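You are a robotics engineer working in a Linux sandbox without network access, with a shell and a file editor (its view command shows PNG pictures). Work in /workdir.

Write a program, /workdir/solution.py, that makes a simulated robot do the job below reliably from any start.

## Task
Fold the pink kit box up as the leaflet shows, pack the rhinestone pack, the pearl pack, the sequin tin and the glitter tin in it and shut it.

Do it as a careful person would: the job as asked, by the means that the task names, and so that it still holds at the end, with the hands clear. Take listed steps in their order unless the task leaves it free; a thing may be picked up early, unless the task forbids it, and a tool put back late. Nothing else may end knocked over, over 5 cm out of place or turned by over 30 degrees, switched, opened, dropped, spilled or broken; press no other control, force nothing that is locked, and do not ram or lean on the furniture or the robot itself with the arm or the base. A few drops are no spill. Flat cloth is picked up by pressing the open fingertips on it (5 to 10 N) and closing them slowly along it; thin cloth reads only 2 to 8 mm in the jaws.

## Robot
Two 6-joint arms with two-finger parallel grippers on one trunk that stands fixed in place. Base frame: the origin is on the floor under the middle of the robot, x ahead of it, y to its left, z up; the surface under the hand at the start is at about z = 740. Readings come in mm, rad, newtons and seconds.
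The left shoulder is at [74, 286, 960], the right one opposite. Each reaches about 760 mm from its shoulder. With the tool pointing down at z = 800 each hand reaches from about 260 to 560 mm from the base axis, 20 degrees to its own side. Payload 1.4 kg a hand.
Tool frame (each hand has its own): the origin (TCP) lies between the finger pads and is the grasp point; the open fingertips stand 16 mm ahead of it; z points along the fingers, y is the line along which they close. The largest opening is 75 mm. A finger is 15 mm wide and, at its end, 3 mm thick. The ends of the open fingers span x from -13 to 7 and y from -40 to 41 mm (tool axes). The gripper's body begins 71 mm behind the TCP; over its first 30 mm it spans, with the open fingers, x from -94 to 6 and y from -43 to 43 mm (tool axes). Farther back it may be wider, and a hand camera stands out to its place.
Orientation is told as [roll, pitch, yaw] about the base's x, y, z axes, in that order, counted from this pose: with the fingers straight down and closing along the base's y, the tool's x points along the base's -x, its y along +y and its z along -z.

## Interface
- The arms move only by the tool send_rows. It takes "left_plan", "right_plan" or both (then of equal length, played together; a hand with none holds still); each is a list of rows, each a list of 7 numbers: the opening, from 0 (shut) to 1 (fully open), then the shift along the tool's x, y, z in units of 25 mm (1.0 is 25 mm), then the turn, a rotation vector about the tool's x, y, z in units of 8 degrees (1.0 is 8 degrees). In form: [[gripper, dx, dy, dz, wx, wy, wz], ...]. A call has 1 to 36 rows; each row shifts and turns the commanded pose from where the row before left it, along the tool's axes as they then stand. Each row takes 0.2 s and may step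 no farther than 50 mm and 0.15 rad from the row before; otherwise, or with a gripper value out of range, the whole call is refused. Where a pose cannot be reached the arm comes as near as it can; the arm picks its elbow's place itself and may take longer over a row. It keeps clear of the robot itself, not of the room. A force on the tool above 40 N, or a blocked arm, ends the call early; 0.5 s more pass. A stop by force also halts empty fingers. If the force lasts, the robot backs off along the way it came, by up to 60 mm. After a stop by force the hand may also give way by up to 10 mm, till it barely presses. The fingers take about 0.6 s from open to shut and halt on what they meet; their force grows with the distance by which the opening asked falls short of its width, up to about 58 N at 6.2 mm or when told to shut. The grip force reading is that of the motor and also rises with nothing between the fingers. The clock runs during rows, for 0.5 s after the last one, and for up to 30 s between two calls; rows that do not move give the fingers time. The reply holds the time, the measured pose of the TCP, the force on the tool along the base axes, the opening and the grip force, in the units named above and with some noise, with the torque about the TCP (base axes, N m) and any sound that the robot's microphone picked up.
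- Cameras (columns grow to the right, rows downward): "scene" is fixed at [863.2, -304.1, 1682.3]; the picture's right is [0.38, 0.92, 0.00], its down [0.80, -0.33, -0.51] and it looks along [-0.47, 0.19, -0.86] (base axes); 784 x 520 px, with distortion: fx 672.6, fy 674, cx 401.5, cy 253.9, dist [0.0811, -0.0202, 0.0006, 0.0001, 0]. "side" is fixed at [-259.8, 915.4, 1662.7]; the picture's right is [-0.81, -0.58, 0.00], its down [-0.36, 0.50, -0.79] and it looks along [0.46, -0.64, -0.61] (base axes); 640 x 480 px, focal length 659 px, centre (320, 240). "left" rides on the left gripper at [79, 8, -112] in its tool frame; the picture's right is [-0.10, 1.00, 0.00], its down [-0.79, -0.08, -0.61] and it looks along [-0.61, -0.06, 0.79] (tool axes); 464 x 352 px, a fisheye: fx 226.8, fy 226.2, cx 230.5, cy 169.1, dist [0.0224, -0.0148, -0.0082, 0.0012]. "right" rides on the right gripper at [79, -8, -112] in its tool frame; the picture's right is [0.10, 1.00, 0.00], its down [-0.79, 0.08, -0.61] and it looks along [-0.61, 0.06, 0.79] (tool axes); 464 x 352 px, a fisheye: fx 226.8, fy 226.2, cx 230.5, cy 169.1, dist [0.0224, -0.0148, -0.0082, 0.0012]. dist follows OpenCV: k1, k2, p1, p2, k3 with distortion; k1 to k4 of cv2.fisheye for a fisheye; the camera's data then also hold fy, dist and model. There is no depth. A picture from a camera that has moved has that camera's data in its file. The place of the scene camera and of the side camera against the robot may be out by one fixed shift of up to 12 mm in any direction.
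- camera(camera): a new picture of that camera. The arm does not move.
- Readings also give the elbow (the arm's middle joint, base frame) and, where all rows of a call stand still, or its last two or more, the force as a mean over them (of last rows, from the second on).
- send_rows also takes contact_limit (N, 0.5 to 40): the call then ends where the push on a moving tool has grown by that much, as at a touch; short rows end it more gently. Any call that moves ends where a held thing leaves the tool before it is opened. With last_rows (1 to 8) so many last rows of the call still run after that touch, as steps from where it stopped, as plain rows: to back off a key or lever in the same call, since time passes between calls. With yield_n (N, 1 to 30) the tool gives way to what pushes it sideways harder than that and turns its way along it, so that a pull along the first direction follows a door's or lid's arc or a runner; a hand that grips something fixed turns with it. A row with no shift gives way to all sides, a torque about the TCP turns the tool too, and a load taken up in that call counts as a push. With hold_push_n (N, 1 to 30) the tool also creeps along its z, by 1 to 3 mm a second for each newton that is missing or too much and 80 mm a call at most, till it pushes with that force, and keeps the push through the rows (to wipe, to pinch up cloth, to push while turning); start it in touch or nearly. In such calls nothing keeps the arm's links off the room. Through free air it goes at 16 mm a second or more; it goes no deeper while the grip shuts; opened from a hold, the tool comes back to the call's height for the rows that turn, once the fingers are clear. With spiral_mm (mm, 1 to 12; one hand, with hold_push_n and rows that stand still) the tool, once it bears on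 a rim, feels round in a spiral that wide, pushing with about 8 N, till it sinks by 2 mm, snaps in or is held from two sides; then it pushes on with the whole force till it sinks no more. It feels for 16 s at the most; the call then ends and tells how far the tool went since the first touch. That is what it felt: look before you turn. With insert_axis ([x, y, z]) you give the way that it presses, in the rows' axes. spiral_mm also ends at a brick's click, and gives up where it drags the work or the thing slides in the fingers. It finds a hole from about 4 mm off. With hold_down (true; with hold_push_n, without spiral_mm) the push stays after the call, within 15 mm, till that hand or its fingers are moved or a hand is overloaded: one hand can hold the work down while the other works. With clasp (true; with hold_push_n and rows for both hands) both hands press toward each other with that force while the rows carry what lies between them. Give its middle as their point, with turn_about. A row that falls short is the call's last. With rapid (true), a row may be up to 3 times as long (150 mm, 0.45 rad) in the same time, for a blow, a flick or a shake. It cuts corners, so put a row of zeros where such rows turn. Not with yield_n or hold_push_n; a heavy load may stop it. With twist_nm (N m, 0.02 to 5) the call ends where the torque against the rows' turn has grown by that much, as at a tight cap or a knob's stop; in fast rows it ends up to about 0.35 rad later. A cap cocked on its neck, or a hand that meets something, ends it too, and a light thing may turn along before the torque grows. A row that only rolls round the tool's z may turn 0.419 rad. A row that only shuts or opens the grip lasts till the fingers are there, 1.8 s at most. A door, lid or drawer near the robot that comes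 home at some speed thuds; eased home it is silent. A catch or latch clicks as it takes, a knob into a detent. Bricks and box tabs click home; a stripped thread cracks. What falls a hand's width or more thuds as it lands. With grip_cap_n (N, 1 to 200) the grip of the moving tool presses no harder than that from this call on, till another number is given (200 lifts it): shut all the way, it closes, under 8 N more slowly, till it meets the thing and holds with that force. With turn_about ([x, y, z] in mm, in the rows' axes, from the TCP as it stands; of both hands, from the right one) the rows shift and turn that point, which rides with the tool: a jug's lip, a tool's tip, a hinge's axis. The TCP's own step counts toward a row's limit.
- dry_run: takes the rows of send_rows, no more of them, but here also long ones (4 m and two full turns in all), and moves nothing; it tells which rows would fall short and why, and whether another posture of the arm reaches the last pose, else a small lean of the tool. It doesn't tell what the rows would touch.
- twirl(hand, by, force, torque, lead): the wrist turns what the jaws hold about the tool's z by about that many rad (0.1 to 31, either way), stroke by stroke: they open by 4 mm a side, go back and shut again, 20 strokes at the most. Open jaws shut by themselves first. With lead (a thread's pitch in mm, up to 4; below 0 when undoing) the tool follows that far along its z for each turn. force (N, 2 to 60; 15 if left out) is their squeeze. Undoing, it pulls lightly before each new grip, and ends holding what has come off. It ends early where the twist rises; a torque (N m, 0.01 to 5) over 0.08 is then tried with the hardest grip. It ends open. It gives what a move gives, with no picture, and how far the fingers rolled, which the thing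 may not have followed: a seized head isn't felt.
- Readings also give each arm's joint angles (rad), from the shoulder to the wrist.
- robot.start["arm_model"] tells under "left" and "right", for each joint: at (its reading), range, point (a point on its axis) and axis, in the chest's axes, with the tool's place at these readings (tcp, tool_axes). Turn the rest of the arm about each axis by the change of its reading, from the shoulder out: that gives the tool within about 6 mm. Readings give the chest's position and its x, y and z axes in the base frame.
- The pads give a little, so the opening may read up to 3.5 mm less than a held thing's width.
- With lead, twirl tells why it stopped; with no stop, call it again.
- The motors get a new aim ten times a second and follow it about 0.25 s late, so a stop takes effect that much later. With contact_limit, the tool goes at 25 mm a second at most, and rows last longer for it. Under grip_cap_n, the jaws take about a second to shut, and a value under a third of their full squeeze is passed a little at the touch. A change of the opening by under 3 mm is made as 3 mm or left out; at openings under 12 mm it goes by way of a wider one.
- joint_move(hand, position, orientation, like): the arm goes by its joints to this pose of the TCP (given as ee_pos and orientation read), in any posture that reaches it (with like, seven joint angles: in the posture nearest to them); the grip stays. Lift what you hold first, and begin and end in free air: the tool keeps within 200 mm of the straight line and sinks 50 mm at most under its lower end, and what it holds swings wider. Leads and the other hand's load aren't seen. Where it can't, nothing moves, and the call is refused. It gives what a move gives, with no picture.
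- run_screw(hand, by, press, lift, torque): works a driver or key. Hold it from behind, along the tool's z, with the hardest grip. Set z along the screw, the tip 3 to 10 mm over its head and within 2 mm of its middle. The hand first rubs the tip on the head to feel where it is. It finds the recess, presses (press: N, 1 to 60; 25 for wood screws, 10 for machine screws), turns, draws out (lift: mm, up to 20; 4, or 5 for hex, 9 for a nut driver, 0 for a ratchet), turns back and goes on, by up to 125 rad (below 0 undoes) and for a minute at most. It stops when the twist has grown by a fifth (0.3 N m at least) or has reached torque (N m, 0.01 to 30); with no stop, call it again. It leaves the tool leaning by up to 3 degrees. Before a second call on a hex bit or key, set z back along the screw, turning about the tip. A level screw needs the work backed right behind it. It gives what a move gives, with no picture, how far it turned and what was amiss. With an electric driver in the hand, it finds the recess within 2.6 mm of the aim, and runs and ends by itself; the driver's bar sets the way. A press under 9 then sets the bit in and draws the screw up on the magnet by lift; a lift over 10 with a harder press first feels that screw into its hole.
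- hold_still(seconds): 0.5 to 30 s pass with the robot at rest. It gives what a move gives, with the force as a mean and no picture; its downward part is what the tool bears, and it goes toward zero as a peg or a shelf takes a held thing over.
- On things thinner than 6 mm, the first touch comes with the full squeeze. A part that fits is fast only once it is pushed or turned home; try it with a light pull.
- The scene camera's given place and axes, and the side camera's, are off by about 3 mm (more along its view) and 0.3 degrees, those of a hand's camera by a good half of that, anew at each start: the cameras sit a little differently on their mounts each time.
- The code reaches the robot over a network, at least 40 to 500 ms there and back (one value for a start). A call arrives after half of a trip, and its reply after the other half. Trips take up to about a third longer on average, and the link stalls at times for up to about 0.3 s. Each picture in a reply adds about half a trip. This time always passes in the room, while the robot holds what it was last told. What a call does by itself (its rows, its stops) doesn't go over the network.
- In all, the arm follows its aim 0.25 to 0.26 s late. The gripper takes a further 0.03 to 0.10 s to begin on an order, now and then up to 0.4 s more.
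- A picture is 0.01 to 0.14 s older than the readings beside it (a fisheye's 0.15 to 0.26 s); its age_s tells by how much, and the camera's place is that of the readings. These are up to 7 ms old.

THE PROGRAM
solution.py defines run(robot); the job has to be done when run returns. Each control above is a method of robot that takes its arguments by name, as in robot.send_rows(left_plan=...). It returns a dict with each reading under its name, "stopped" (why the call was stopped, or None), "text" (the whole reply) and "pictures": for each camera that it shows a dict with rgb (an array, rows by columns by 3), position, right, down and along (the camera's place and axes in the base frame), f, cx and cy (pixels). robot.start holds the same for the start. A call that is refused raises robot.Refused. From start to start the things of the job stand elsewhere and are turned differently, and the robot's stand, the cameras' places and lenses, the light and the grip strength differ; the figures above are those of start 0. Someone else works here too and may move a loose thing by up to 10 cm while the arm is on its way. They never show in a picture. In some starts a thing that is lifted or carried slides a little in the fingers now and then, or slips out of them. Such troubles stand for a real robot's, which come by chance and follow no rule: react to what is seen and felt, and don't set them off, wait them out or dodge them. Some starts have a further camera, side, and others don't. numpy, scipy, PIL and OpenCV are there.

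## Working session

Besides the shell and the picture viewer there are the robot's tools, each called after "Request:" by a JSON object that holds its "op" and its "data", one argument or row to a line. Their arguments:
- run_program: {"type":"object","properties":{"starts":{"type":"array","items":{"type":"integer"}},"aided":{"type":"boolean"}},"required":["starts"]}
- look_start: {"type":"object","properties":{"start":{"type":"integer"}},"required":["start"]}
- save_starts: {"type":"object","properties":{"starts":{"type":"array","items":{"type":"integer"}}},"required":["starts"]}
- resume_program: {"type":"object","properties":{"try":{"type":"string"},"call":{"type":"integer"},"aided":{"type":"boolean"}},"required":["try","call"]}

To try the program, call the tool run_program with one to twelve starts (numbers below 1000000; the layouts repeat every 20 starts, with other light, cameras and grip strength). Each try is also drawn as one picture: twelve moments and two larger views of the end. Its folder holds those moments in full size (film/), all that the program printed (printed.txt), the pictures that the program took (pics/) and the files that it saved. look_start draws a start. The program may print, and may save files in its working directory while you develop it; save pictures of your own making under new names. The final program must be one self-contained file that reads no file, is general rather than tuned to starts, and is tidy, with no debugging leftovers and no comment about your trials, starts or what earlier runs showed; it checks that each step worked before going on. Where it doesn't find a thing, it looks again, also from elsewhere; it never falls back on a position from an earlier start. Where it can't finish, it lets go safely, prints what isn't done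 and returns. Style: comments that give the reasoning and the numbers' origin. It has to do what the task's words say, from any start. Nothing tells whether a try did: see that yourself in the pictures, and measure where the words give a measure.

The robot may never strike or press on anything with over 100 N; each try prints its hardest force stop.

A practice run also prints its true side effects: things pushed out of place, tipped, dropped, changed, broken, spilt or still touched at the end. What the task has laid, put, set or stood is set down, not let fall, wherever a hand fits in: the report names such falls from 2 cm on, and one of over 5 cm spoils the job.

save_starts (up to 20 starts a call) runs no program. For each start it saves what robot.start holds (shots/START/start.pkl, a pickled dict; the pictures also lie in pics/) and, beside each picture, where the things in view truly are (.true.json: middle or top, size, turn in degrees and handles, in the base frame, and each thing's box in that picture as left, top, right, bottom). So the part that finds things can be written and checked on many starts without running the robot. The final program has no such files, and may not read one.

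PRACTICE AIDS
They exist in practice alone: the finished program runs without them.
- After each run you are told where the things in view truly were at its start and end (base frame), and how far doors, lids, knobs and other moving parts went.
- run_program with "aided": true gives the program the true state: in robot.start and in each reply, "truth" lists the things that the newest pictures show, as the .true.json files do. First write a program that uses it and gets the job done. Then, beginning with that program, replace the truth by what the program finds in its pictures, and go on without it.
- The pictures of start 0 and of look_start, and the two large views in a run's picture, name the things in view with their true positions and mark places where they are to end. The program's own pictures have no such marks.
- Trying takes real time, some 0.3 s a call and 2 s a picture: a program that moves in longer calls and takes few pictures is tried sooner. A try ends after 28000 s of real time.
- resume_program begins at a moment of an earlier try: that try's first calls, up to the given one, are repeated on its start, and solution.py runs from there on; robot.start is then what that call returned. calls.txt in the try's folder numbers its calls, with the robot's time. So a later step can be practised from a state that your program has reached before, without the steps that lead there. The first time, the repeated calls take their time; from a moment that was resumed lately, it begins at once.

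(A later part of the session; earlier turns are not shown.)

```bash
cd /workdir && cat src/03_cam* src/04_box* src/05_see*
```

```text
# ---------------------------------------------------------------- cameras

class Cam:
    """One picture with its lens. T is the camera's pose (right, down, along), at first as given."""

    def __init__(self, picture):
        self.rgb = picture["rgb"]
        self.f = np.array([picture["f"], picture.get("fy", picture["f"])])
        self.c = np.array([picture["cx"], picture["cy"]])
        self.fisheye = picture.get("model") == "fisheye"
        self.dist = np.array(picture.get("dist", np.zeros(5)), float)
        axes = np.column_stack([picture["right"], picture["down"], picture["along"]])
        self.T = pose(square(axes), picture["position"])

    def project(self, points, T=None):
        p = app(inv(self.T if T is None else T), np.atleast_2d(points))
        k = self.dist
        if self.fisheye:
            r = np.hypot(p[..., 0], p[..., 1]) + 1e-9
            t = np.arctan2(r, p[..., 2])
            t2 = np.minimum(t * t, 2.0)
            scale = t * (1 + t2 * (k[0] + t2 * (k[1] + t2 * (k[2] + t2 * k[3])))) / r
            return p[..., :2] * scale[..., None] * self.f + self.c
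        depth = np.maximum(p[..., 2], 1.0)
        x, y = p[..., 0] / depth, p[..., 1] / depth
        r2 = np.minimum(x * x + y * y, 1.5)
        scale = 1 + r2 * (k[0] + r2 * (k[1] + r2 * k[4]))
        return np.stack([x * scale + 2 * k[2] * x * y + k[3] * (r2 + 2 * x * x),
                         y * scale + k[2] * (r2 + 2 * y * y) + 2 * k[3] * x * y], -1) * self.f + self.c

    def rays(self, pixels):
        """Unit directions, in the camera's axes, of these pixels."""
        n, k = (np.atleast_2d(pixels) - self.c) / self.f, self.dist
        if self.fisheye:
            r = t = np.linalg.norm(n, axis=1) + 1e-9
            for _ in range(8):
                t2 = np.minimum(t * t, 2.0)
                t = r / (1 + t2 * (k[0] + t2 * (k[1] + t2 * (k[2] + t2 * k[3]))))
            return np.column_stack([n * (np.sin(t) / r)[:, None], np.cos(t)])
        n = cv2.undistortPoints(n[:, None], np.eye(3), k)[:, 0]
        return unit(np.column_stack([n, np.ones(len(n))]))

    def on_plane(self, pixels, z):
        d = self.rays(pixels) @ self.T[:3, :3].T
        return self.T[:3, 3] + d * ((z - self.T[2, 3]) / d[:, 2])[:, None]


# ---------------------------------------------------------------- the box

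# The flat blank, in mm from the middle of its base and of the card's 3 mm: u across, v toward the lid.
# Each panel: the panel it hangs on, a point on the crease, the heading away from the crease, its outline.
def mirrored(half):
    return half + [(-u, v) for u, v in half[::-1]]


PANELS = {
    "base": (None, (0, 0), 0, mirrored([(81.5, -86.5), (81.5, 86.5)])),
    "front wall": ("base", (0, -86.5), -90, mirrored([(80.5, -139.5), (80.5, -86.5)])),
    "wall top": ("front wall", (0, -139.5), -90, mirrored([(79.7, -146.5), (79.7, -139.5)])),
    "inner wall": ("wall top", (0, -146.5), -90, mirrored(
        [(26, -197), (29, -200), (61, -200), (64, -197), (76, -197), (79.5, -146.5)])),
    "back wall": ("base", (0, 86.5), 90, mirrored([(80.5, 86.5), (80.5, 139.5)])),
    "lid": ("back wall", (0, 139.5), 90, mirrored([(76.5, 139.5), (76.5, 303)])),
    "lid flap": ("lid", (0, 303), 90, mirrored([(73, 303), (59.3, 349.3)])),
}
for _name, _s in (("left", -1), ("right", 1)):
    for _part, (_parent, _at, _out, _shape) in {
        " side": ("base", (81.5, 0), 90 - 90 * _s, [(81.5, -83), (134.4, -83), (134.4, 84.5), (81.5, 84.5)]),
        " front ear": (_name + " side", (108, -83), -90, [(84.5, -142.7), (122.3, -142.7), (132.7, -122.7), (132.7, -83), (84.5, -83)]),
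        " back ear": (_name + " side", (108, 84.5), 90, [(84.5, 84.5), (132.7, 84.5), (132.7, 124.7), (122.3, 144.3), (84.5, 144.3)]),
        " lid wing": ("lid", (75.5, 225), 90 - 90 * _s, [(75.5, 146), (87.7, 150), (96.3, 156.7), (110, 175), (121, 196.7),
                                                         (121, 281.3), (75.5, 298.6)]),
    }.items():
        PANELS[_name + _part] = (_parent, (_s * _at[0], _at[1]), _out, [(_s * u, v) for u, v in _shape][::_s])
CREASES = {name: pose(rot(Z, out), (*at, 0)) for name, (_, at, out, _) in PANELS.items()}


def carried(name):
    """This panel and all that hang on it."""
    return [name] + [n for child in PANELS if PANELS[child][0] == name for n in carried(child)]


class Box:
    """The box as it is believed to be: the pose of its base and the angle of each crease."""

    def __init__(self, T, angles=None):
        self.T = T
        self.angles = dict.fromkeys(PANELS, 0.0) | (angles or {})

    def folded(self, angles):
        return Box(self.T, self.angles | angles)

    def frames(self):
        """For each panel, the pose that takes its place on the flat blank to its place in the room."""
        frames = {None: self.T}
        for name, (parent, *_) in PANELS.items():
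            fold = pose(spin(1, -math.radians(self.angles[name])), np.zeros(3))
            frames[name] = frames[parent] @ CREASES[name] @ fold @ inv(CREASES[name])
        del frames[None]
        return frames

    def crease(self, name):
        """A frame on the crease: x toward the panel where it lies unfolded, z the way that it folds."""
        return self.frames()[PANELS[name][0]] @ CREASES[name]

    def outlines(self):
        """The corners of each panel."""
        return {name: app(T, np.pad(PANELS[name][3], ((0, 0), (0, 1)))) for name, T in self.frames().items()}

    def room(self, middles, radii, but=()):
        """How far these balls stay from the card."""
        least = np.full(middles.shape[:-2], np.inf)
        for name, T in self.frames().items():
            if name not in but:
                p, outline = app(inv(T), middles), np.array(PANELS[name][3])
                beside = np.maximum(np.maximum(outline.min(0) - p[..., :2], p[..., :2] - outline.max(0)), 0)
                least = np.minimum(least, (np.sqrt((beside ** 2).sum(-1) + p[..., 2] ** 2) - radii - 1.5).min(-1))
        return least


# ---------------------------------------------------------------- seeing the box

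NAMES = list(PANELS)
PLAN_CORNER = np.array([-150, -220])
PLAN = np.full((590, 300), -1, np.int16)  # which panel lies at each square millimetre of the blank
for _i, _name in enumerate(NAMES):
    cv2.fillPoly(PLAN, [np.int32((np.array(PANELS[_name][3]) - PLAN_CORNER) * 16)], _i, shift=4)


def panel_at(p):
    i = np.clip(np.rint(p[..., :2] - PLAN_CORNER), 0, [299, 589]).astype(int)
    return PLAN[i[..., 1], i[..., 0]]


def edge_points(step=6):
    """Points along the panels' outlines: panel, place, outward normal, and the crease they lie on (-1: a cut)."""
    found = []
    for i, (name, (parent, _, _, outline)) in enumerate(PANELS.items()):
        for a, b in zip(np.array(outline), np.roll(outline, -1, 0)):
            length = np.linalg.norm(b - a)
            normal = unit([b[1] - a[1], a[0] - b[0], 0])
            for t in np.linspace(3, length - 3, max(1, round(length / step))) if length > 9 else []:
                p = np.r_[a + (b - a) * t / length, 0]
                j = int(panel_at(p + 1.6 * normal))
                crease = -1 if j < 0 or j == i else i if NAMES[j] == parent else j if PANELS[NAMES[j]][0] == name else -1
                found.append((i, p, normal, crease))
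    return [np.array(x) for x in zip(*found)]


EDGE_PANEL, EDGE_AT, EDGE_NORMAL, EDGE_CREASE = edge_points()


def hue_saturation_value(rgb):
    return np.moveaxis(cv2.cvtColor(rgb.astype("f4") / 255, cv2.COLOR_RGB2HSV), -1, 0)


def is_board(rgb):
    hue, saturation, _ = hue_saturation_value(rgb)
    return (np.abs(hue - 180) < 26) & (saturation > 0.15)


def is_pink(rgb):
    r, g, b = np.moveaxis(rgb, -1, 0)
    return (r > 1.12 * g + 6) & (b > 0.72 * g) & (r > 50)


def is_card(rgb):
    """Pink in the shade, up to white where the picture is overexposed."""
    return is_pink(rgb) | (rgb[..., 0] > 200) & (rgb[..., 0] > rgb[..., 1] - 12)


class View(Cam):
    """A picture made ready for finding edges. The balls are the parts of the robot that may hide things."""

    def __init__(self, picture, balls):
        super().__init__(picture)
        self.balls = balls
        self.given = self.T  # its pose before any fit
        self.doubt = (7.0, 0.006)  # about that pose: mm and rad
        self.smooth = cv2.GaussianBlur(self.rgb.astype("f4"), (0, 0), 0.7)

    def colours(self, pixels):
        p = np.ascontiguousarray(pixels, "f4")
        return cv2.remap(self.smooth, p.reshape(len(p), -1, 2), None, cv2.INTER_LINEAR).reshape(p.shape[:-1] + (3,))

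    def sees(self, points, frames=(), own=None):
        """Which points are in the picture and hidden neither by the robot nor by other panels."""
        eye, p = self.T[:3, 3], self.project(points)
        reach = np.linalg.norm(points - eye, axis=1)
        rays = (points - eye) / reach[:, None]
        seen = (p > 6).all(1) & (p < np.array(self.rgb.shape[1::-1]) - 7).all(1) & (rays @ self.T[:3, 2] > 0.5)
        middles, radii = self.balls[0] - eye, self.balls[1]
        along = rays @ middles.T
        hit = ((middles ** 2).sum(1) - along ** 2 < (radii + 0.008 * along) ** 2) & (along > radii + 15) & (along < reach[:, None])
        seen &= ~hit.any(1)
        for i, T in enumerate(frames):
            start, way = app(inv(T), eye), rays @ T[:3, :3]
            for face in (-1.5, 1.5):
                t = (face - start[2]) / np.where(np.abs(way[:, 2]) < 1e-6, 1e-6, way[:, 2])
                seen &= ~((t > 0) & (t < reach - 5) & (own != i) & (panel_at(start + way * t[:, None]) == i))
        return seen

    def edges(self, box, only=NAMES):
        """The box's edges as this picture should show them: the rim of each panel's near face."""
        frames = np.array(list(box.frames().values()))
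        fold = np.array([box.angles[n] for n in NAMES])[EDGE_CREASE] * (EDGE_CREASE >= 0)
        k = np.flatnonzero(((EDGE_CREASE < 0) | (fold > 25)) & np.isin(EDGE_PANEL, [NAMES.index(n) for n in only]))
        T, normal = frames[EDGE_PANEL[k]], EDGE_NORMAL[k]
        eye = unit(app(inv(T), self.T[:3, 3]) - EDGE_AT[k])
        up = np.sign(eye[:, 2])
        # Inside a fold the two faces meet short of the crease.
        at = EDGE_AT[k] + np.outer(1.5 * up, Z) - normal * (1.5 * np.tan(np.radians(np.minimum(fold[k], 120)) / 2) * (up > 0))[:, None]
        cut = (EDGE_CREASE[k] < 0) & ((eye * normal).sum(1) > 0)  # the card's thickness shows
        offsets = np.stack([0 * normal, np.cross(Z, normal), normal, np.outer(-3 * up * cut, Z)], 1)
        points = app(T, at[:, None] + offsets)
        keep = self.sees(points[:, 0], frames, EDGE_PANEL[k]) & (np.abs(eye[:, 2]) > 0.1)
        p = self.project(points[keep].reshape(-1, 3)).reshape(-1, 4, 2)
        across = unit((p[:, 1] - p[:, 0])[:, ::-1] * [1, -1] + 1e-9)
        across *= np.sign(((p[:, 2] - p[:, 0]) * across).sum(1))[:, None]
        return dict(panel=EDGE_PANEL[k][keep], at=at[keep], point=points[keep, 0], pixel=p[:, 0], across=across,
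                    band=((p[:, 3] - p[:, 0]) * across).sum(1), crease=EDGE_CREASE[k][keep] >= 0)

    def contrast(self, edges, steps):
        """How well each edge fits when shifted across itself by these steps (pixels): 0 to 1."""
        along = edges["across"][:, None, ::-1] * [1, -1]

        def colour(offset):
            p = edges["pixel"][:, None] + (steps + offset)[..., None] * edges["across"][:, None]
            return (self.colours(p - 1.5 * along) + self.colours(p) + self.colours(p + 1.5 * along)) / 3

        def change(offset):
            return np.linalg.norm(np.log((colour(offset - 0.9) + 15) / (colour(offset + 0.9) + 15)), axis=-1)

        zero = np.zeros((len(along), 1))
        strength = np.maximum((change(zero) + change(edges["band"][:, None])) / 2 - 0.02, 0)
        return strength / (strength + 0.2) * is_card(colour(zero - 2.0))

    def pinkness(self):
        return 1.0 * is_pink(self.smooth) - is_board(self.smooth)

    def cover(self, box):
        """How much more card than board, in square millimetres, the picture shows within the box's outline."""
        shape = np.zeros(self.rgb.shape[:2], "u1")
        for corners in box.outlines().values():
            rim = np.linspace(corners, np.roll(corners, -1, 0), 4, endpoint=False, axis=1).reshape(-1, 3)  # the lens bends lines
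            cv2.fillPoly(shape, [np.int32(self.project(rim) * 16)], 1, shift=4)
        return self.pinkness[shape > 0].sum() * (gap(self.T, box.T)[0] / self.f[0]) ** 2

    def support(self, box, only):
        """The contrast along the box's edges, less what any line would get. The cover rules out gross errors."""
        edges = self.edges(box, only)
        lines = (self.contrast(edges, np.array([-0.8, 0, 0.8])).max(1) - 0.15).sum() if len(edges["at"]) else 0.0
        return lines + self.cover(box) / 200


def fit_box(box, views, free, doubt, ranges, only=NAMES):
    """Fits the box's place, the free creases and the views' poses to the edges of these panels.

    The edges are sought within the ranges (pixels), one after the other. Returns the box and the share
    of its edges that were found."""
    spread = np.r_[doubt, doubt, doubt / 150, [4.0] * len(free), np.repeat([view.doubt for view in views], 3)]
    n = 3 + len(free)

    def unpack(x):
        x = x * spread
        angles = {name: box.angles[name] + d for name, d in zip(free, x[3:n])}
        return (Box(box.T @ pose(spin(2, x[2]), [x[0], x[1], 0]), box.angles | angles),
                [view.given @ twist(d) for view, d in zip(views, x[n:].reshape(-1, 6))])

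    def misfit(x):
        moved, eyes = unpack(x)
        frames = np.array(list(moved.frames().values()))
        pixels = [view.project(app(frames[e["panel"]], e["at"][:, None])[:, 0], eye) for view, eye, e in zip(views, eyes, found)]
        return np.concatenate([((p - e["pixel"]) * e["across"]).sum(1) for p, e in zip(pixels, found)])

    x = np.zeros(len(spread))
    for reach in ranges:
        moved, eyes = unpack(x)
        found, weights = [], []
        for view, eye in zip(views, eyes):
            view.T = eye
            # The fixed cameras stand far off, so the same shift is fewer pixels in them.
            e, steps = view.edges(moved, only), np.arange(-reach - 0.5, reach + 0.6, 0.5) * (1 if view.fisheye else 0.7)
            if len(e["at"]):
                c = view.contrast(e, steps)
                i, k = np.argmax((c * (1 - 0.4 * (steps / steps[-1]) ** 2))[:, 1:-1], 1) + 1, np.arange(len(c))
                before, best, after = c[k, i - 1], c[k, i], c[k, i + 1]
                fine = np.clip(0.5 * (before - after) / np.minimum(before - 2 * best + after, -1e-4), -1, 1)
                e["pixel"] = e["pixel"] + (steps[i] + fine * (steps[1] - steps[0]))[:, None] * e["across"]
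                weights.append(np.clip((best - 0.1) / 0.3, 0, 1) * np.where(e["crease"], 0.3, 1))
            found.append(e)
        if sum(w.sum() for w in weights) < 15:
            return box, 0.0
        weights, r = np.concatenate(weights), misfit(x)
        J = np.column_stack([(misfit(x + d) - r) / 0.01 for d in 0.01 * np.eye(len(x))])
        dx = np.zeros(len(x))
        for scale in np.geomspace(reach, max(0.7, reach / 4), 6):
            # Neighbouring points err alike, so each counts as if it were good to only 2.5 px.
            w = weights / (1 + ((r + J @ dx) / scale) ** 2) ** 2 / 2.5 ** 2
            dx = -np.linalg.solve(J.T @ (w[:, None] * J) + np.eye(len(x)), J.T @ (w * r) + x)
        x = x + dx
    moved, eyes = unpack(x)
    for view, eye in zip(views, eyes):
        view.T = eye
    cuts = ~np.concatenate([e["crease"] for e in found])
    return moved, ((np.abs(misfit(x)) < 1.3) & (weights > 0.3))[cuts].sum() / max(cuts.sum(), 30)


def best_choice(box, views, choices):
    """The box folded in that one of these ways which the views support best."""
    panels = {n for name in choices[0] for n in carried(name)}
    return max((box.folded(choice) for choice in choices), key=lambda b: sum(view.support(b, panels) for view in views))


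def any_angle(name, least=0, most=124):
    return [{name: angle} for angle in np.arange(least, most + 1, 2.0)]


def pose_weight(view, box, mount):
    """The matrix that turns an error in the tool's pose into the rms shift of the edges, in fifths of a pixel."""
    e = view.edges(box)
    J = np.column_stack([((view.project(e["point"], view.T @ inv(mount) @ twist(d) @ mount) - e["pixel"]) * e["across"]).sum(1) / d.max()
                         for d in np.diag([0.1] * 3 + [0.001] * 3)])
    return np.linalg.cholesky(J.T @ J / len(J) + 1e-9 * np.eye(6)).T / 0.2
```

```bash
cd /workdir && cat src/06_find* src/07_rig*
```

```text
# ---------------------------------------------------------------- finding things

LEVEL = 750.5  # the middle of the card where it lies on the board: table 740, board 9, half of 3
BOARD = np.array([170, 440])  # half the board's sides


def search(views, outlines, evidence, around, reach, yaws, cell=4):
    """The level pose near a point at which these outlines best cover the evidence, with none round them."""
    rim = 6  # cells
    k = math.ceil((max(np.linalg.norm(p, axis=1).max() for p in outlines) * 1.2) / cell) + rim
    m = math.ceil(reach / cell)
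    y, x = grid(*[cell * np.arange(-k - m, k + m + 1)] * 2)
    around = np.r_[around[:2], LEVEL]
    points, side = around + np.column_stack([x, y, 0 * x]), 2 * (k + m) + 1
    maps = [(evidence(view.colours(view.project(points).reshape(side, side, 2)))
             * view.sees(points).reshape(side, side)).astype("f4") for view in views]
    best = -np.inf, None
    for yaw in yaws:
        score = 0
        for view, found in zip(views, maps):
            eye, shape = view.T[:3, 3] - around, np.zeros((2 * k + 1,) * 2, "f4")
            for p in (outline @ rot(Z, yaw).T for outline in outlines):
                p = eye + (p - eye) * (eye[2] / np.maximum(eye[2] - p[:, 2:], 20))  # as it shows on the plane
                cv2.fillPoly(shape, [np.int32((p[:, :2] / cell + k) * 16)], 1.0, shift=4)
            ring = cv2.dilate(shape, np.ones((2 * rim + 1,) * 2)) - shape
            score = score + cv2.matchTemplate(found, shape / shape.sum() - ring / ring.sum(), cv2.TM_CCORR)
        if score.max() > best[0]:
            j, i = np.unravel_index(score.argmax(), score.shape)
            best = score.max(), pose(rot(Z, yaw), around + cell * np.array([i - m, j - m, 0]))
    return best[1]


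def search_box(views, box, reach, turn):
    """The box, folded as it is believed to be, moved to where the views show card of that shape."""
    outlines = list(Box(np.eye(4), box.angles).outlines().values())
    yaws = heading(box.T[:3, 0]) + np.arange(-turn, turn + 1, 3)
    return Box(search(views, outlines, lambda rgb: is_card(rgb) - 1.0 * is_board(rgb), box.T[:3, 3], reach, yaws), box.angles)


def search_board(views, box):
    """The pose of the board under the blank, with its axes running like the blank's."""
    outline = np.array([[-1, -1, 0], [1, -1, 0], [1, 1, 0], [-1, 1, 0]]) * np.r_[BOARD, 0]
    T = box.T
    for reach, turns, cell in ((200, np.arange(-30, 31, 2), 6), (12, np.arange(-2, 2.1, 0.5), 2.5)):
        T = search(views, [outline], lambda rgb: 2.0 * is_board(rgb) + is_card(rgb) - 1, T[:3, 3], reach,
                   heading(T[:3, 0]) + turns, cell)
    return T


def inside(board, points):
    """How far these points lie inside the board's edge."""
    return (BOARD - np.abs(app(inv(board), points)[..., :2])).min(-1)


class Thing:
    """A pack or a tin, 18 mm high. T is the pose of its middle where it was last seen."""

    WAYS = np.array([polar(1, angle) for angle in range(0, 360, 15)])

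    def __init__(self, name, half, hues, least_saturation):
        self.name, self.half, self.hues, self.least_saturation = name, np.array(half), hues, least_saturation
        self.round = half[0] == half[1]
        rim = self.half * (self.WAYS if self.round else self.WAYS / np.abs(self.WAYS).max(1, keepdims=True))
        self.corners = np.array([[x, y, z] for x, y in rim for z in (-9, 9)])
        self.T = self.in_box = None  # in_box: its pose in the box's frame, once it is packed

    def place(self, box):
        return self.T if self.in_box is None else box.T @ self.in_box

    def room(self, box, middles, radii):
        """How far these balls stay from it."""
        p = np.abs(app(inv(self.place(box)), middles))
        beside = (np.hypot(p[..., 0], p[..., 1]) - self.half[0] if self.round
                  else np.linalg.norm(np.maximum(p[..., :2] - self.half, 0), axis=-1))
        return (np.hypot(np.maximum(beside, 0), np.maximum(p[..., 2] - 9, 0)) - radii).min(-1)

    def patch(self, view, board):
        """The best patch of its colour and about its size, on or near the board: merit, outline and place."""
        hue, saturation, value = hue_saturation_value(view.smooth)
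        teal = hue[is_board(view.smooth)]
        # Green and blue lie next to the board's teal, which shifts with the light.
        other = np.abs(hue - (np.median(teal) if len(teal) > 3000 else 180)) > 19
        mask = (hue > self.hues[0]) & (hue < self.hues[1]) & other & (saturation > self.least_saturation) & (value > 0.08)
        mask = cv2.morphologyEx(np.uint8(mask), cv2.MORPH_OPEN, np.ones((3, 3)))
        mask = cv2.morphologyEx(mask, cv2.MORPH_CLOSE, np.ones((5, 5)))  # across the print
        patches = []
        for contour in cv2.findContours(mask, cv2.RETR_EXTERNAL, cv2.CHAIN_APPROX_NONE)[0]:
            area, outline = cv2.contourArea(contour), contour[:, 0].astype(float)
            if area > 60:
                middle = view.on_plane(outline.mean(0), LEVEL + 7.5)[0]
                u, v, _ = app(inv(board), middle)
                share = area / cv2.contourArea(cv2.convexHull(view.project(middle + self.corners).astype("f4")))
                # The table ends just short of the board on the robot's side, and the floor there is brown.
                if 0.3 < share < 1.5 and -185 < u < BOARD[0] + 120 and abs(v) < BOARD[1] + 200:
                    patches.append((area * min(share, 1 / share) * area / cv2.contourArea(cv2.convexHull(contour)), outline, middle))
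        return max(patches, key=lambda patch: patch[0], default=None)

    def find(self, views, board, box):
        """Fits its pose to its outline in these views. Returns whether any of them shows it."""
        sights = [(view, *patch) for view in views if (patch := self.patch(view, board))]
        if not sights:
            return False
        middle = max(sights, key=lambda sight: sight[1])[3]
        sights = [(view, (outline @ self.WAYS.T).max(0)) for view, _, outline, at in sights if np.linalg.norm(at - middle) < 45]
        # It lies flat on the box's floor, the board or the table, or else it leans on the board's edge.
        in_box, depth = (np.abs(app(inv(box.T), middle)[:2]) < 80).all(), inside(board, middle)
        middle[2] = LEVEL + (10.5 if in_box else 7.5 if depth > 10 else -1.5 if depth < -45 else 4)
        spread = np.array([4, 0.15, 0.15]) if -45 <= depth <= 10 else np.array([0.5, 0.01, 0.01])

        def placed(x):
            return pose(expm([x[4], x[5], 0]) @ spin(2, x[2]), middle + x[[0, 1, 3]])

        def misfit(x, shown):
            corners = app(placed(x), self.corners)
            reaches = [(view.project(corners) @ self.WAYS.T).max(0) - reach for view, reach in sights]
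            return np.r_[np.concatenate(reaches) * shown / 2, x[3:] / spread]

        def solve(x, shown):
            return least_squares(misfit, x, args=(shown,), loss="soft_l1", f_scale=0.7, x_scale=np.r_[5, 5, 0.2, spread], max_nfev=25)

        yaws = [0] if self.round else np.radians([0, 45, 90, 135])
        x = min((solve([0, 0, yaw, 0, 0, 0], 1) for yaw in yaws), key=lambda fit: fit.cost).x
        corners, frames = app(placed(x), self.corners), list(box.frames().values())
        shown = [view.sees(corners, frames)[(view.project(corners) @ self.WAYS.T).argmax(0)] for view, _ in sights]
        self.T = placed(solve(x, 0.1 + 0.9 * np.concatenate(shown)).x)
        return True


def kit():
    return [Thing("rhinestone pack", (21, 30), (248, 322), 0.3),  # purple
            Thing("pearl pack", (21, 30), (85, 165), 0.25),  # green
            Thing("sequin tin", (22.5, 22.5), (200, 245), 0.42),  # blue
            Thing("glitter tin", (22.5, 22.5), (24, 64), 0.5)]  # gold


# ---------------------------------------------------------------- moving and looking

# One way to do a step: the arm, its poses and joint angles in turn, its opening, the numbers that were
# chosen, and the way in which the other hand holds the box meanwhile. A lower score is better.
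Way = collections.namedtuple("Way", "score arm poses q width choice holder", defaults=[None])
AIM = unit([-0.3, 0, 0.95])  # in tool axes, the middle of what a hand's camera sees beyond the fingers


def best(ways, what):
    if not ways:
        raise Failed(f"no arm can {what}")
    return min(ways, key=lambda way: way.score)


def trunk_room(middles, radii):
    """How far the wrist and the hand stay from the bar that carries the arms."""
    return (np.hypot(np.maximum(middles[..., 0] - 162, 0), np.maximum(middles[..., 2] - 860, 0)) - radii)[..., 7:].min(-1)


class Rig:
    """Moves the arms and takes the pictures. It keeps what is known of the box, the board and the things."""

    def __init__(self, robot):
        self.robot = robot
        self.arms = self.left, self.right = Arm(robot.start, "left"), Arm(robot.start, "right")
        self.eyes = {name: None for name in ("scene", "side") if name in robot.start["pictures"]}  # their true poses
        self.box = self.board = None
        self.things = kit()
        self.clicks = 0
        self.holder = None  # the arm that last took hold of the box
        self.slips = collections.Counter()  # how often each way of pinching a flap has gained nothing

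    def other(self, arm):
        return self.right if arm is self.left else self.left

    def call(self, control, **arguments):
        reply = getattr(self.robot, control)(**arguments)
        for arm in self.arms if control != "camera" else []:
            arm.read(reply)
        self.clicks += str(reply.get("heard")).count("click")
        return reply

    def play(self, **options):
        """Sends the queued rows of both arms."""
        while arms := [arm for arm in self.arms if arm.queue]:
            count = min(36, max(len(arm.queue) for arm in arms))
            try:
                reply = self.call("send_rows", **{arm.hand + "_plan": arm.rows(count) for arm in arms}, **options)
                trouble = reply["stopped"] or next((reply[key] for key in reply if "out of reach" in key), None)
            except self.robot.Refused as refusal:
                trouble = str(refusal)
            if trouble:
                self.resync()
                raise (Slipped if "left the tool" in trouble else Stopped)(trouble)

    def resync(self):
        """Rows are relative, and after a stop their starting point is unknown. A move by joints sets it anew."""
        for arm in self.arms:
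            arm.rebase()
        for arm in self.arms:
            with contextlib.suppress(self.robot.Refused):
                self.call("joint_move", hand=arm.hand, position=arm.command[:3, 3].tolist(), like=np.insert(arm.motors, 2, 0).tolist(),
                          orientation=Rotation.from_matrix(arm.command[:3, :3] @ DOWN).as_euler("xyz").tolist())

    def wait(self, seconds):
        self.call("hold_still", seconds=seconds)

    def room(self, arm, middles, radii):
        """How far these balls stay from the robot's trunk and shoulder, the leaflet and the table."""
        x, y, z = np.moveaxis(middles, -1, 0)
        u, v, height = np.moveaxis(app(inv(self.board), middles), -1, 0)
        shoulder = (np.hypot(x - 70, y - arm.side * 295) - radii - 55)[..., 8:]
        # The leaflet stands beyond the middle of the board's far edge and leans away from it.
        leaflet = np.maximum((BOARD[0] + 15 - u) * 0.9 + (height + 10) * 0.42, abs(v + 35) - 260) - radii
        table = (z - LEVEL - 1.5 - radii)[..., radii > 9]
        return np.min([trunk_room(middles, radii), shoulder.min(-1), leaflet.min(-1), table.min(-1)], 0)

    def card_room(self, box, middles, radii, but=()):
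        """How far these balls stay from the box and from the things."""
        things = [thing for thing in self.things if thing.T is not None and thing.name not in but]
        return np.min([box.room(middles, radii, but)] + [thing.room(box, middles, radii) for thing in things], 0)

    def mutual(self, arm, q, width, other_q, other_width):
        """How far the arms stay from each other, in truth and as the robot reckons: it keeps the wrists 20 mm apart."""
        other, n = self.other(arm), len(ARM_BALLS) + 4
        (a, r), (b, s) = arm.balls(q, width, nominal=True), other.balls(other_q, other_width, nominal=True)
        return np.minimum(apart(*arm.balls(q, width), *other.balls(other_q, other_width)),
                          apart(a[..., :n, :], r[:n], b[..., :n, :], s[:n]) - 20)

    def ways(self, arm, G, cost, width, boxes, choices, but=(), push=0, near=slice(None)):
        """Those of the candidates G, each a series of poses, that are in reach and clear: the best first.

        The poses picked by near are checked against the boxes, but for the panels that are to be touched."""
        q, spare = arm.ik(G)
        k = np.flatnonzero(spare.min(1) > 0.08)
        if not len(k):
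            return []
        q, spare = q[k], spare[k].min(1)
        middles, radii = arm.balls(q, width)
        # The robot checks the command against its trunk, and to push, the command lies beyond the hand.
        commanded = trunk_room(*arm.balls(q + arm.give(q, -push * Z), width, nominal=True)) - 5
        room = np.minimum(self.room(arm, middles, radii), commanded).min(1)
        card = np.min([self.card_room(box, middles[:, near], radii, but) for box in boxes], (0, 2))
        score = (cost[k] + 60 * short(spare, 0.3) + 0.5 * short(room, 20) + 10 * short(room, 6)
                 + 2 * short(card, 8) + 20 * short(card, 1))
        return [Way(score[i], arm, G[k[i]], q[i], width, [c[k[i]] for c in choices])
                for i in np.argsort(score) if room[i] > 0 and card[i] > -1]

    def pairs(self, workers, holders):
        """The best of the workers' ways, each with the best holder's way that keeps clear of it."""
        pairs, holders = [], holders[:400]
        q, scores = np.array([holder.q[-1] for holder in holders]), np.array([holder.score for holder in holders])
        for way in workers[:14] if holders else []:
            if any(pair.score < way.score + scores[0] for pair in pairs):
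                break
            clear = np.min([self.mutual(holders[0].arm, q, holders[0].width, at, way.width) for at in way.q[::-2]], 0)
            total = way.score + scores + 0.4 * short(clear, 30) + 10 * short(clear, 10)
            if clear[total.argmin()] > 0:
                pairs.append(way._replace(score=total.min(), holder=holders[total.argmin()]))
        return pairs

    def travel(self, arm, G, grip=None, floor=830):
        """Up, over and down to G by the lowest way that is clear. The fingertips end 12 mm below the hand's balls."""
        other, width, start = self.other(arm), max(arm.grip, grip or 0), arm.goal

        def lowest(q):
            middles, radii = arm.balls(q, 75)
            return (middles[:, 2] - radii).min()

        def clearance(path):
            """Where the way begins or ends close to something, it only has to lead away from that."""
            q = np.array(path)
            balls, places = arm.balls(q, width), arm.fk(q)[:, :3, 3]
            clear = np.min([self.room(arm, *balls), self.card_room(self.box, *balls) - 12,
                            self.mutual(arm, q, width, other.q, other.width)], 0)
            excused = [short(clear[end] + 0.1 * np.linalg.norm(places - places[end], axis=1), 15) for end in (0, -1)]
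            return (clear + np.maximum(*excused)).min()

        def above(T, height, pull):
            """Far out, the arm gets higher only by drawing in."""
            return shift(short(lowest(arm.ik(T)[0]), height) * (Z + pull * unit((arm.foot - T[:3, 3]) * [1, 1, 0]))) @ T

        found = []
        for rise, aside, pull in sorted(itertools.product((0, 35, 80, 140, 210), (0, 0.15, 0.32, 0.5), (0, 0.7)),
                                        key=lambda c: c[0] + 350 * c[1] + 30 * c[2]):
            with contextlib.suppress(Failed):
                high = above(G, floor + rise, pull)
                up, down = arm.line(start, above(start, floor + rise, pull), 25), arm.line(high, G, 20)
                middle = (up[-1] + arm.ik(high)[0]) / 2
                middle[0] += arm.sign[0] * arm.side * aside
                while lowest(middle) < floor + rise and middle[1] > arm.limits[1, 0] + 0.1:
                    middle[1] -= 0.04
                over = arm.swing(up[-1], middle) + arm.swing(middle, arm.ik(high)[0])
                clear = clearance([arm.q_goal] + up + over + down)
                found.append((clear - 0.01 * rise, up, over, down))
                if clear > 12:
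                    break
        clear, up, over, down = max(found, key=lambda way: way[0], default=(-1, [], [], []))
        if clear < 0:
            raise Failed(f"no clear way for the {arm.hand} arm to {G[:3, 3].round()}")
        arm.add(up, 0 * Z).add(over, grip=grip).add(down).touch = TIP
        self.play()

    def park(self, *arms):
        """High up on its own side, where it neither hides the box nor is in the other arm's way."""
        for arm in arms:
            G = pose(lean(180 + arm.side * 10, arm.side * 10, 10), [300, arm.side * 400 + 30, 930])
            if gap(arm.goal, G)[0] > 25:
                self.travel(arm, G)

    def grip(self, way):
        """Comes in along the fingers and shuts them on a wall."""
        self.travel(way.arm, way.poses[0], way.width)
        self.holder = way.arm.to(way.poses[1], 12).to(grip=0, rows=4)
        self.play()

    def release(self, arm, opening, back=55):
        """Ends the push first, since the hand would drop as the fingers open, and draws back along them."""
        arm.to(push=0 * Z).to(grip=opening, rows=3).toward(arm.goal @ shift(-back * Z), 15)
        self.play(grip_cap_n=200)  # lifts any limit on the squeeze

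    def let_go(self):
        """Takes both hands off whatever they may touch; the holder last, since the box may cling to the other one."""
        for arm in self.arms:
            arm.cancel()
        for arm in sorted(self.arms, key=lambda arm: arm is self.holder):
            if arm.push.any() or self.box and self.card_room(self.box, *arm.balls(arm.q, arm.width)) < 30:
                with contextlib.suppress(Failed):
                    self.release(arm, min(75, arm.width + 18), 95)

    @contextlib.contextmanager
    def recovering(self):
        try:
            yield
        except Failed as trouble:
            print("letting go:", trouble)
            self.let_go()

    def prepare(self, camera, picture):
        view = View(picture, [np.concatenate(parts) for parts in zip(*(arm.balls(arm.q, arm.width) for arm in self.arms))])
        if camera not in self.eyes:
            arm = self.left if camera == "left" else self.right
            view.T = view.given = arm.pose @ inv(arm.nominal(arm.motors)) @ view.T
            view.doubt = (1.5, 0.004)
        elif self.eyes[camera] is not None:
            view.T = view.given = self.eyes[camera]
            view.doubt = (0.4, 0.0006)
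        return view

    def view(self, camera):
        if camera not in self.eyes:
            self.wait(0.5)  # a hand's picture is older than the readings
        return self.prepare(camera, self.call("camera", camera=camera)["pictures"][camera])

    def fixed_views(self):
        return [self.view(camera) for camera in self.eyes]

    def peer(self, point, offset):
        """A picture of this point by whichever hand's camera gets nearest to that offset from it."""
        ways = []
        for arm in self.arms:
            azimuth = heading(point - arm.foot)
            turn, toward, by, back = grid(np.arange(-120, 121, 20), [-60, 0, 60], [0, 15, 30], [0, 50, 100])
            R, eye = lean(azimuth + 180 + turn, azimuth + toward, by), point + offset - np.outer(back, np.r_[polar(1, azimuth), 0])
            off_aim = np.degrees(np.arccos(np.clip((R @ AIM * unit(point - eye)).sum(1), -1, 1)))
            G = pose(R, eye - R @ arm.mount[:3, 3])
            cost = 0.5 * off_aim + 0.15 * back + 0.02 * abs(turn) + 0.02 * np.linalg.norm(G[:, :3, 3] - arm.goal[:3, 3], axis=1)
            ways += self.ways(arm, np.stack([G @ shift(30 * Z), G], 1), cost, 75, [self.box], [])[:1]
        way = best(ways, "look there")
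        self.park(self.other(way.arm))
        self.travel(way.arm, way.poses[-1], 75)
        return self.view(way.arm.hand)

    def look(self, views=(), *doubts, only=NAMES):
        """Finds the box anew. Each doubt is a list of ways in which some of its creases may now stand."""
        views = list(views) + self.fixed_views()
        named = {name for choices in doubts for name in choices[0]}
        sure = [name for name in only if not any(name in carried(n) for n in named)]
        box, share = fit_box(self.box, views, [], 10, (14, 8, 4, 2), sure)
        for enough, reach, turn in ((0.55, 130, 30), (0.3, 400, 90)):
            if share < enough:  # it may have been moved
                for view in views:
                    view.T = view.given
                elsewhere, more = fit_box(search_box(views, self.box, reach, turn), views, [], 10, (14, 8, 4, 2), sure)
                box, share = fit_box(elsewhere if more > share + 0.1 else box, views, [], 4, (4, 2), sure)
        if share < 0.3:
            raise Failed("the box is not seen")
        for choices in doubts:
            box = best_choice(box, views, choices)
        fitted, _ = fit_box(box, views, [name for name in only if name in named or box.angles[name] > 3], 4, (5, 3, 2), only)
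        self.box = Box(fitted.T, box.angles | {name: max(0.0, fitted.angles[name]) for name in named})
        return views


def tries(count, complaint):
    yield from range(count)
    raise Failed(complaint)
```

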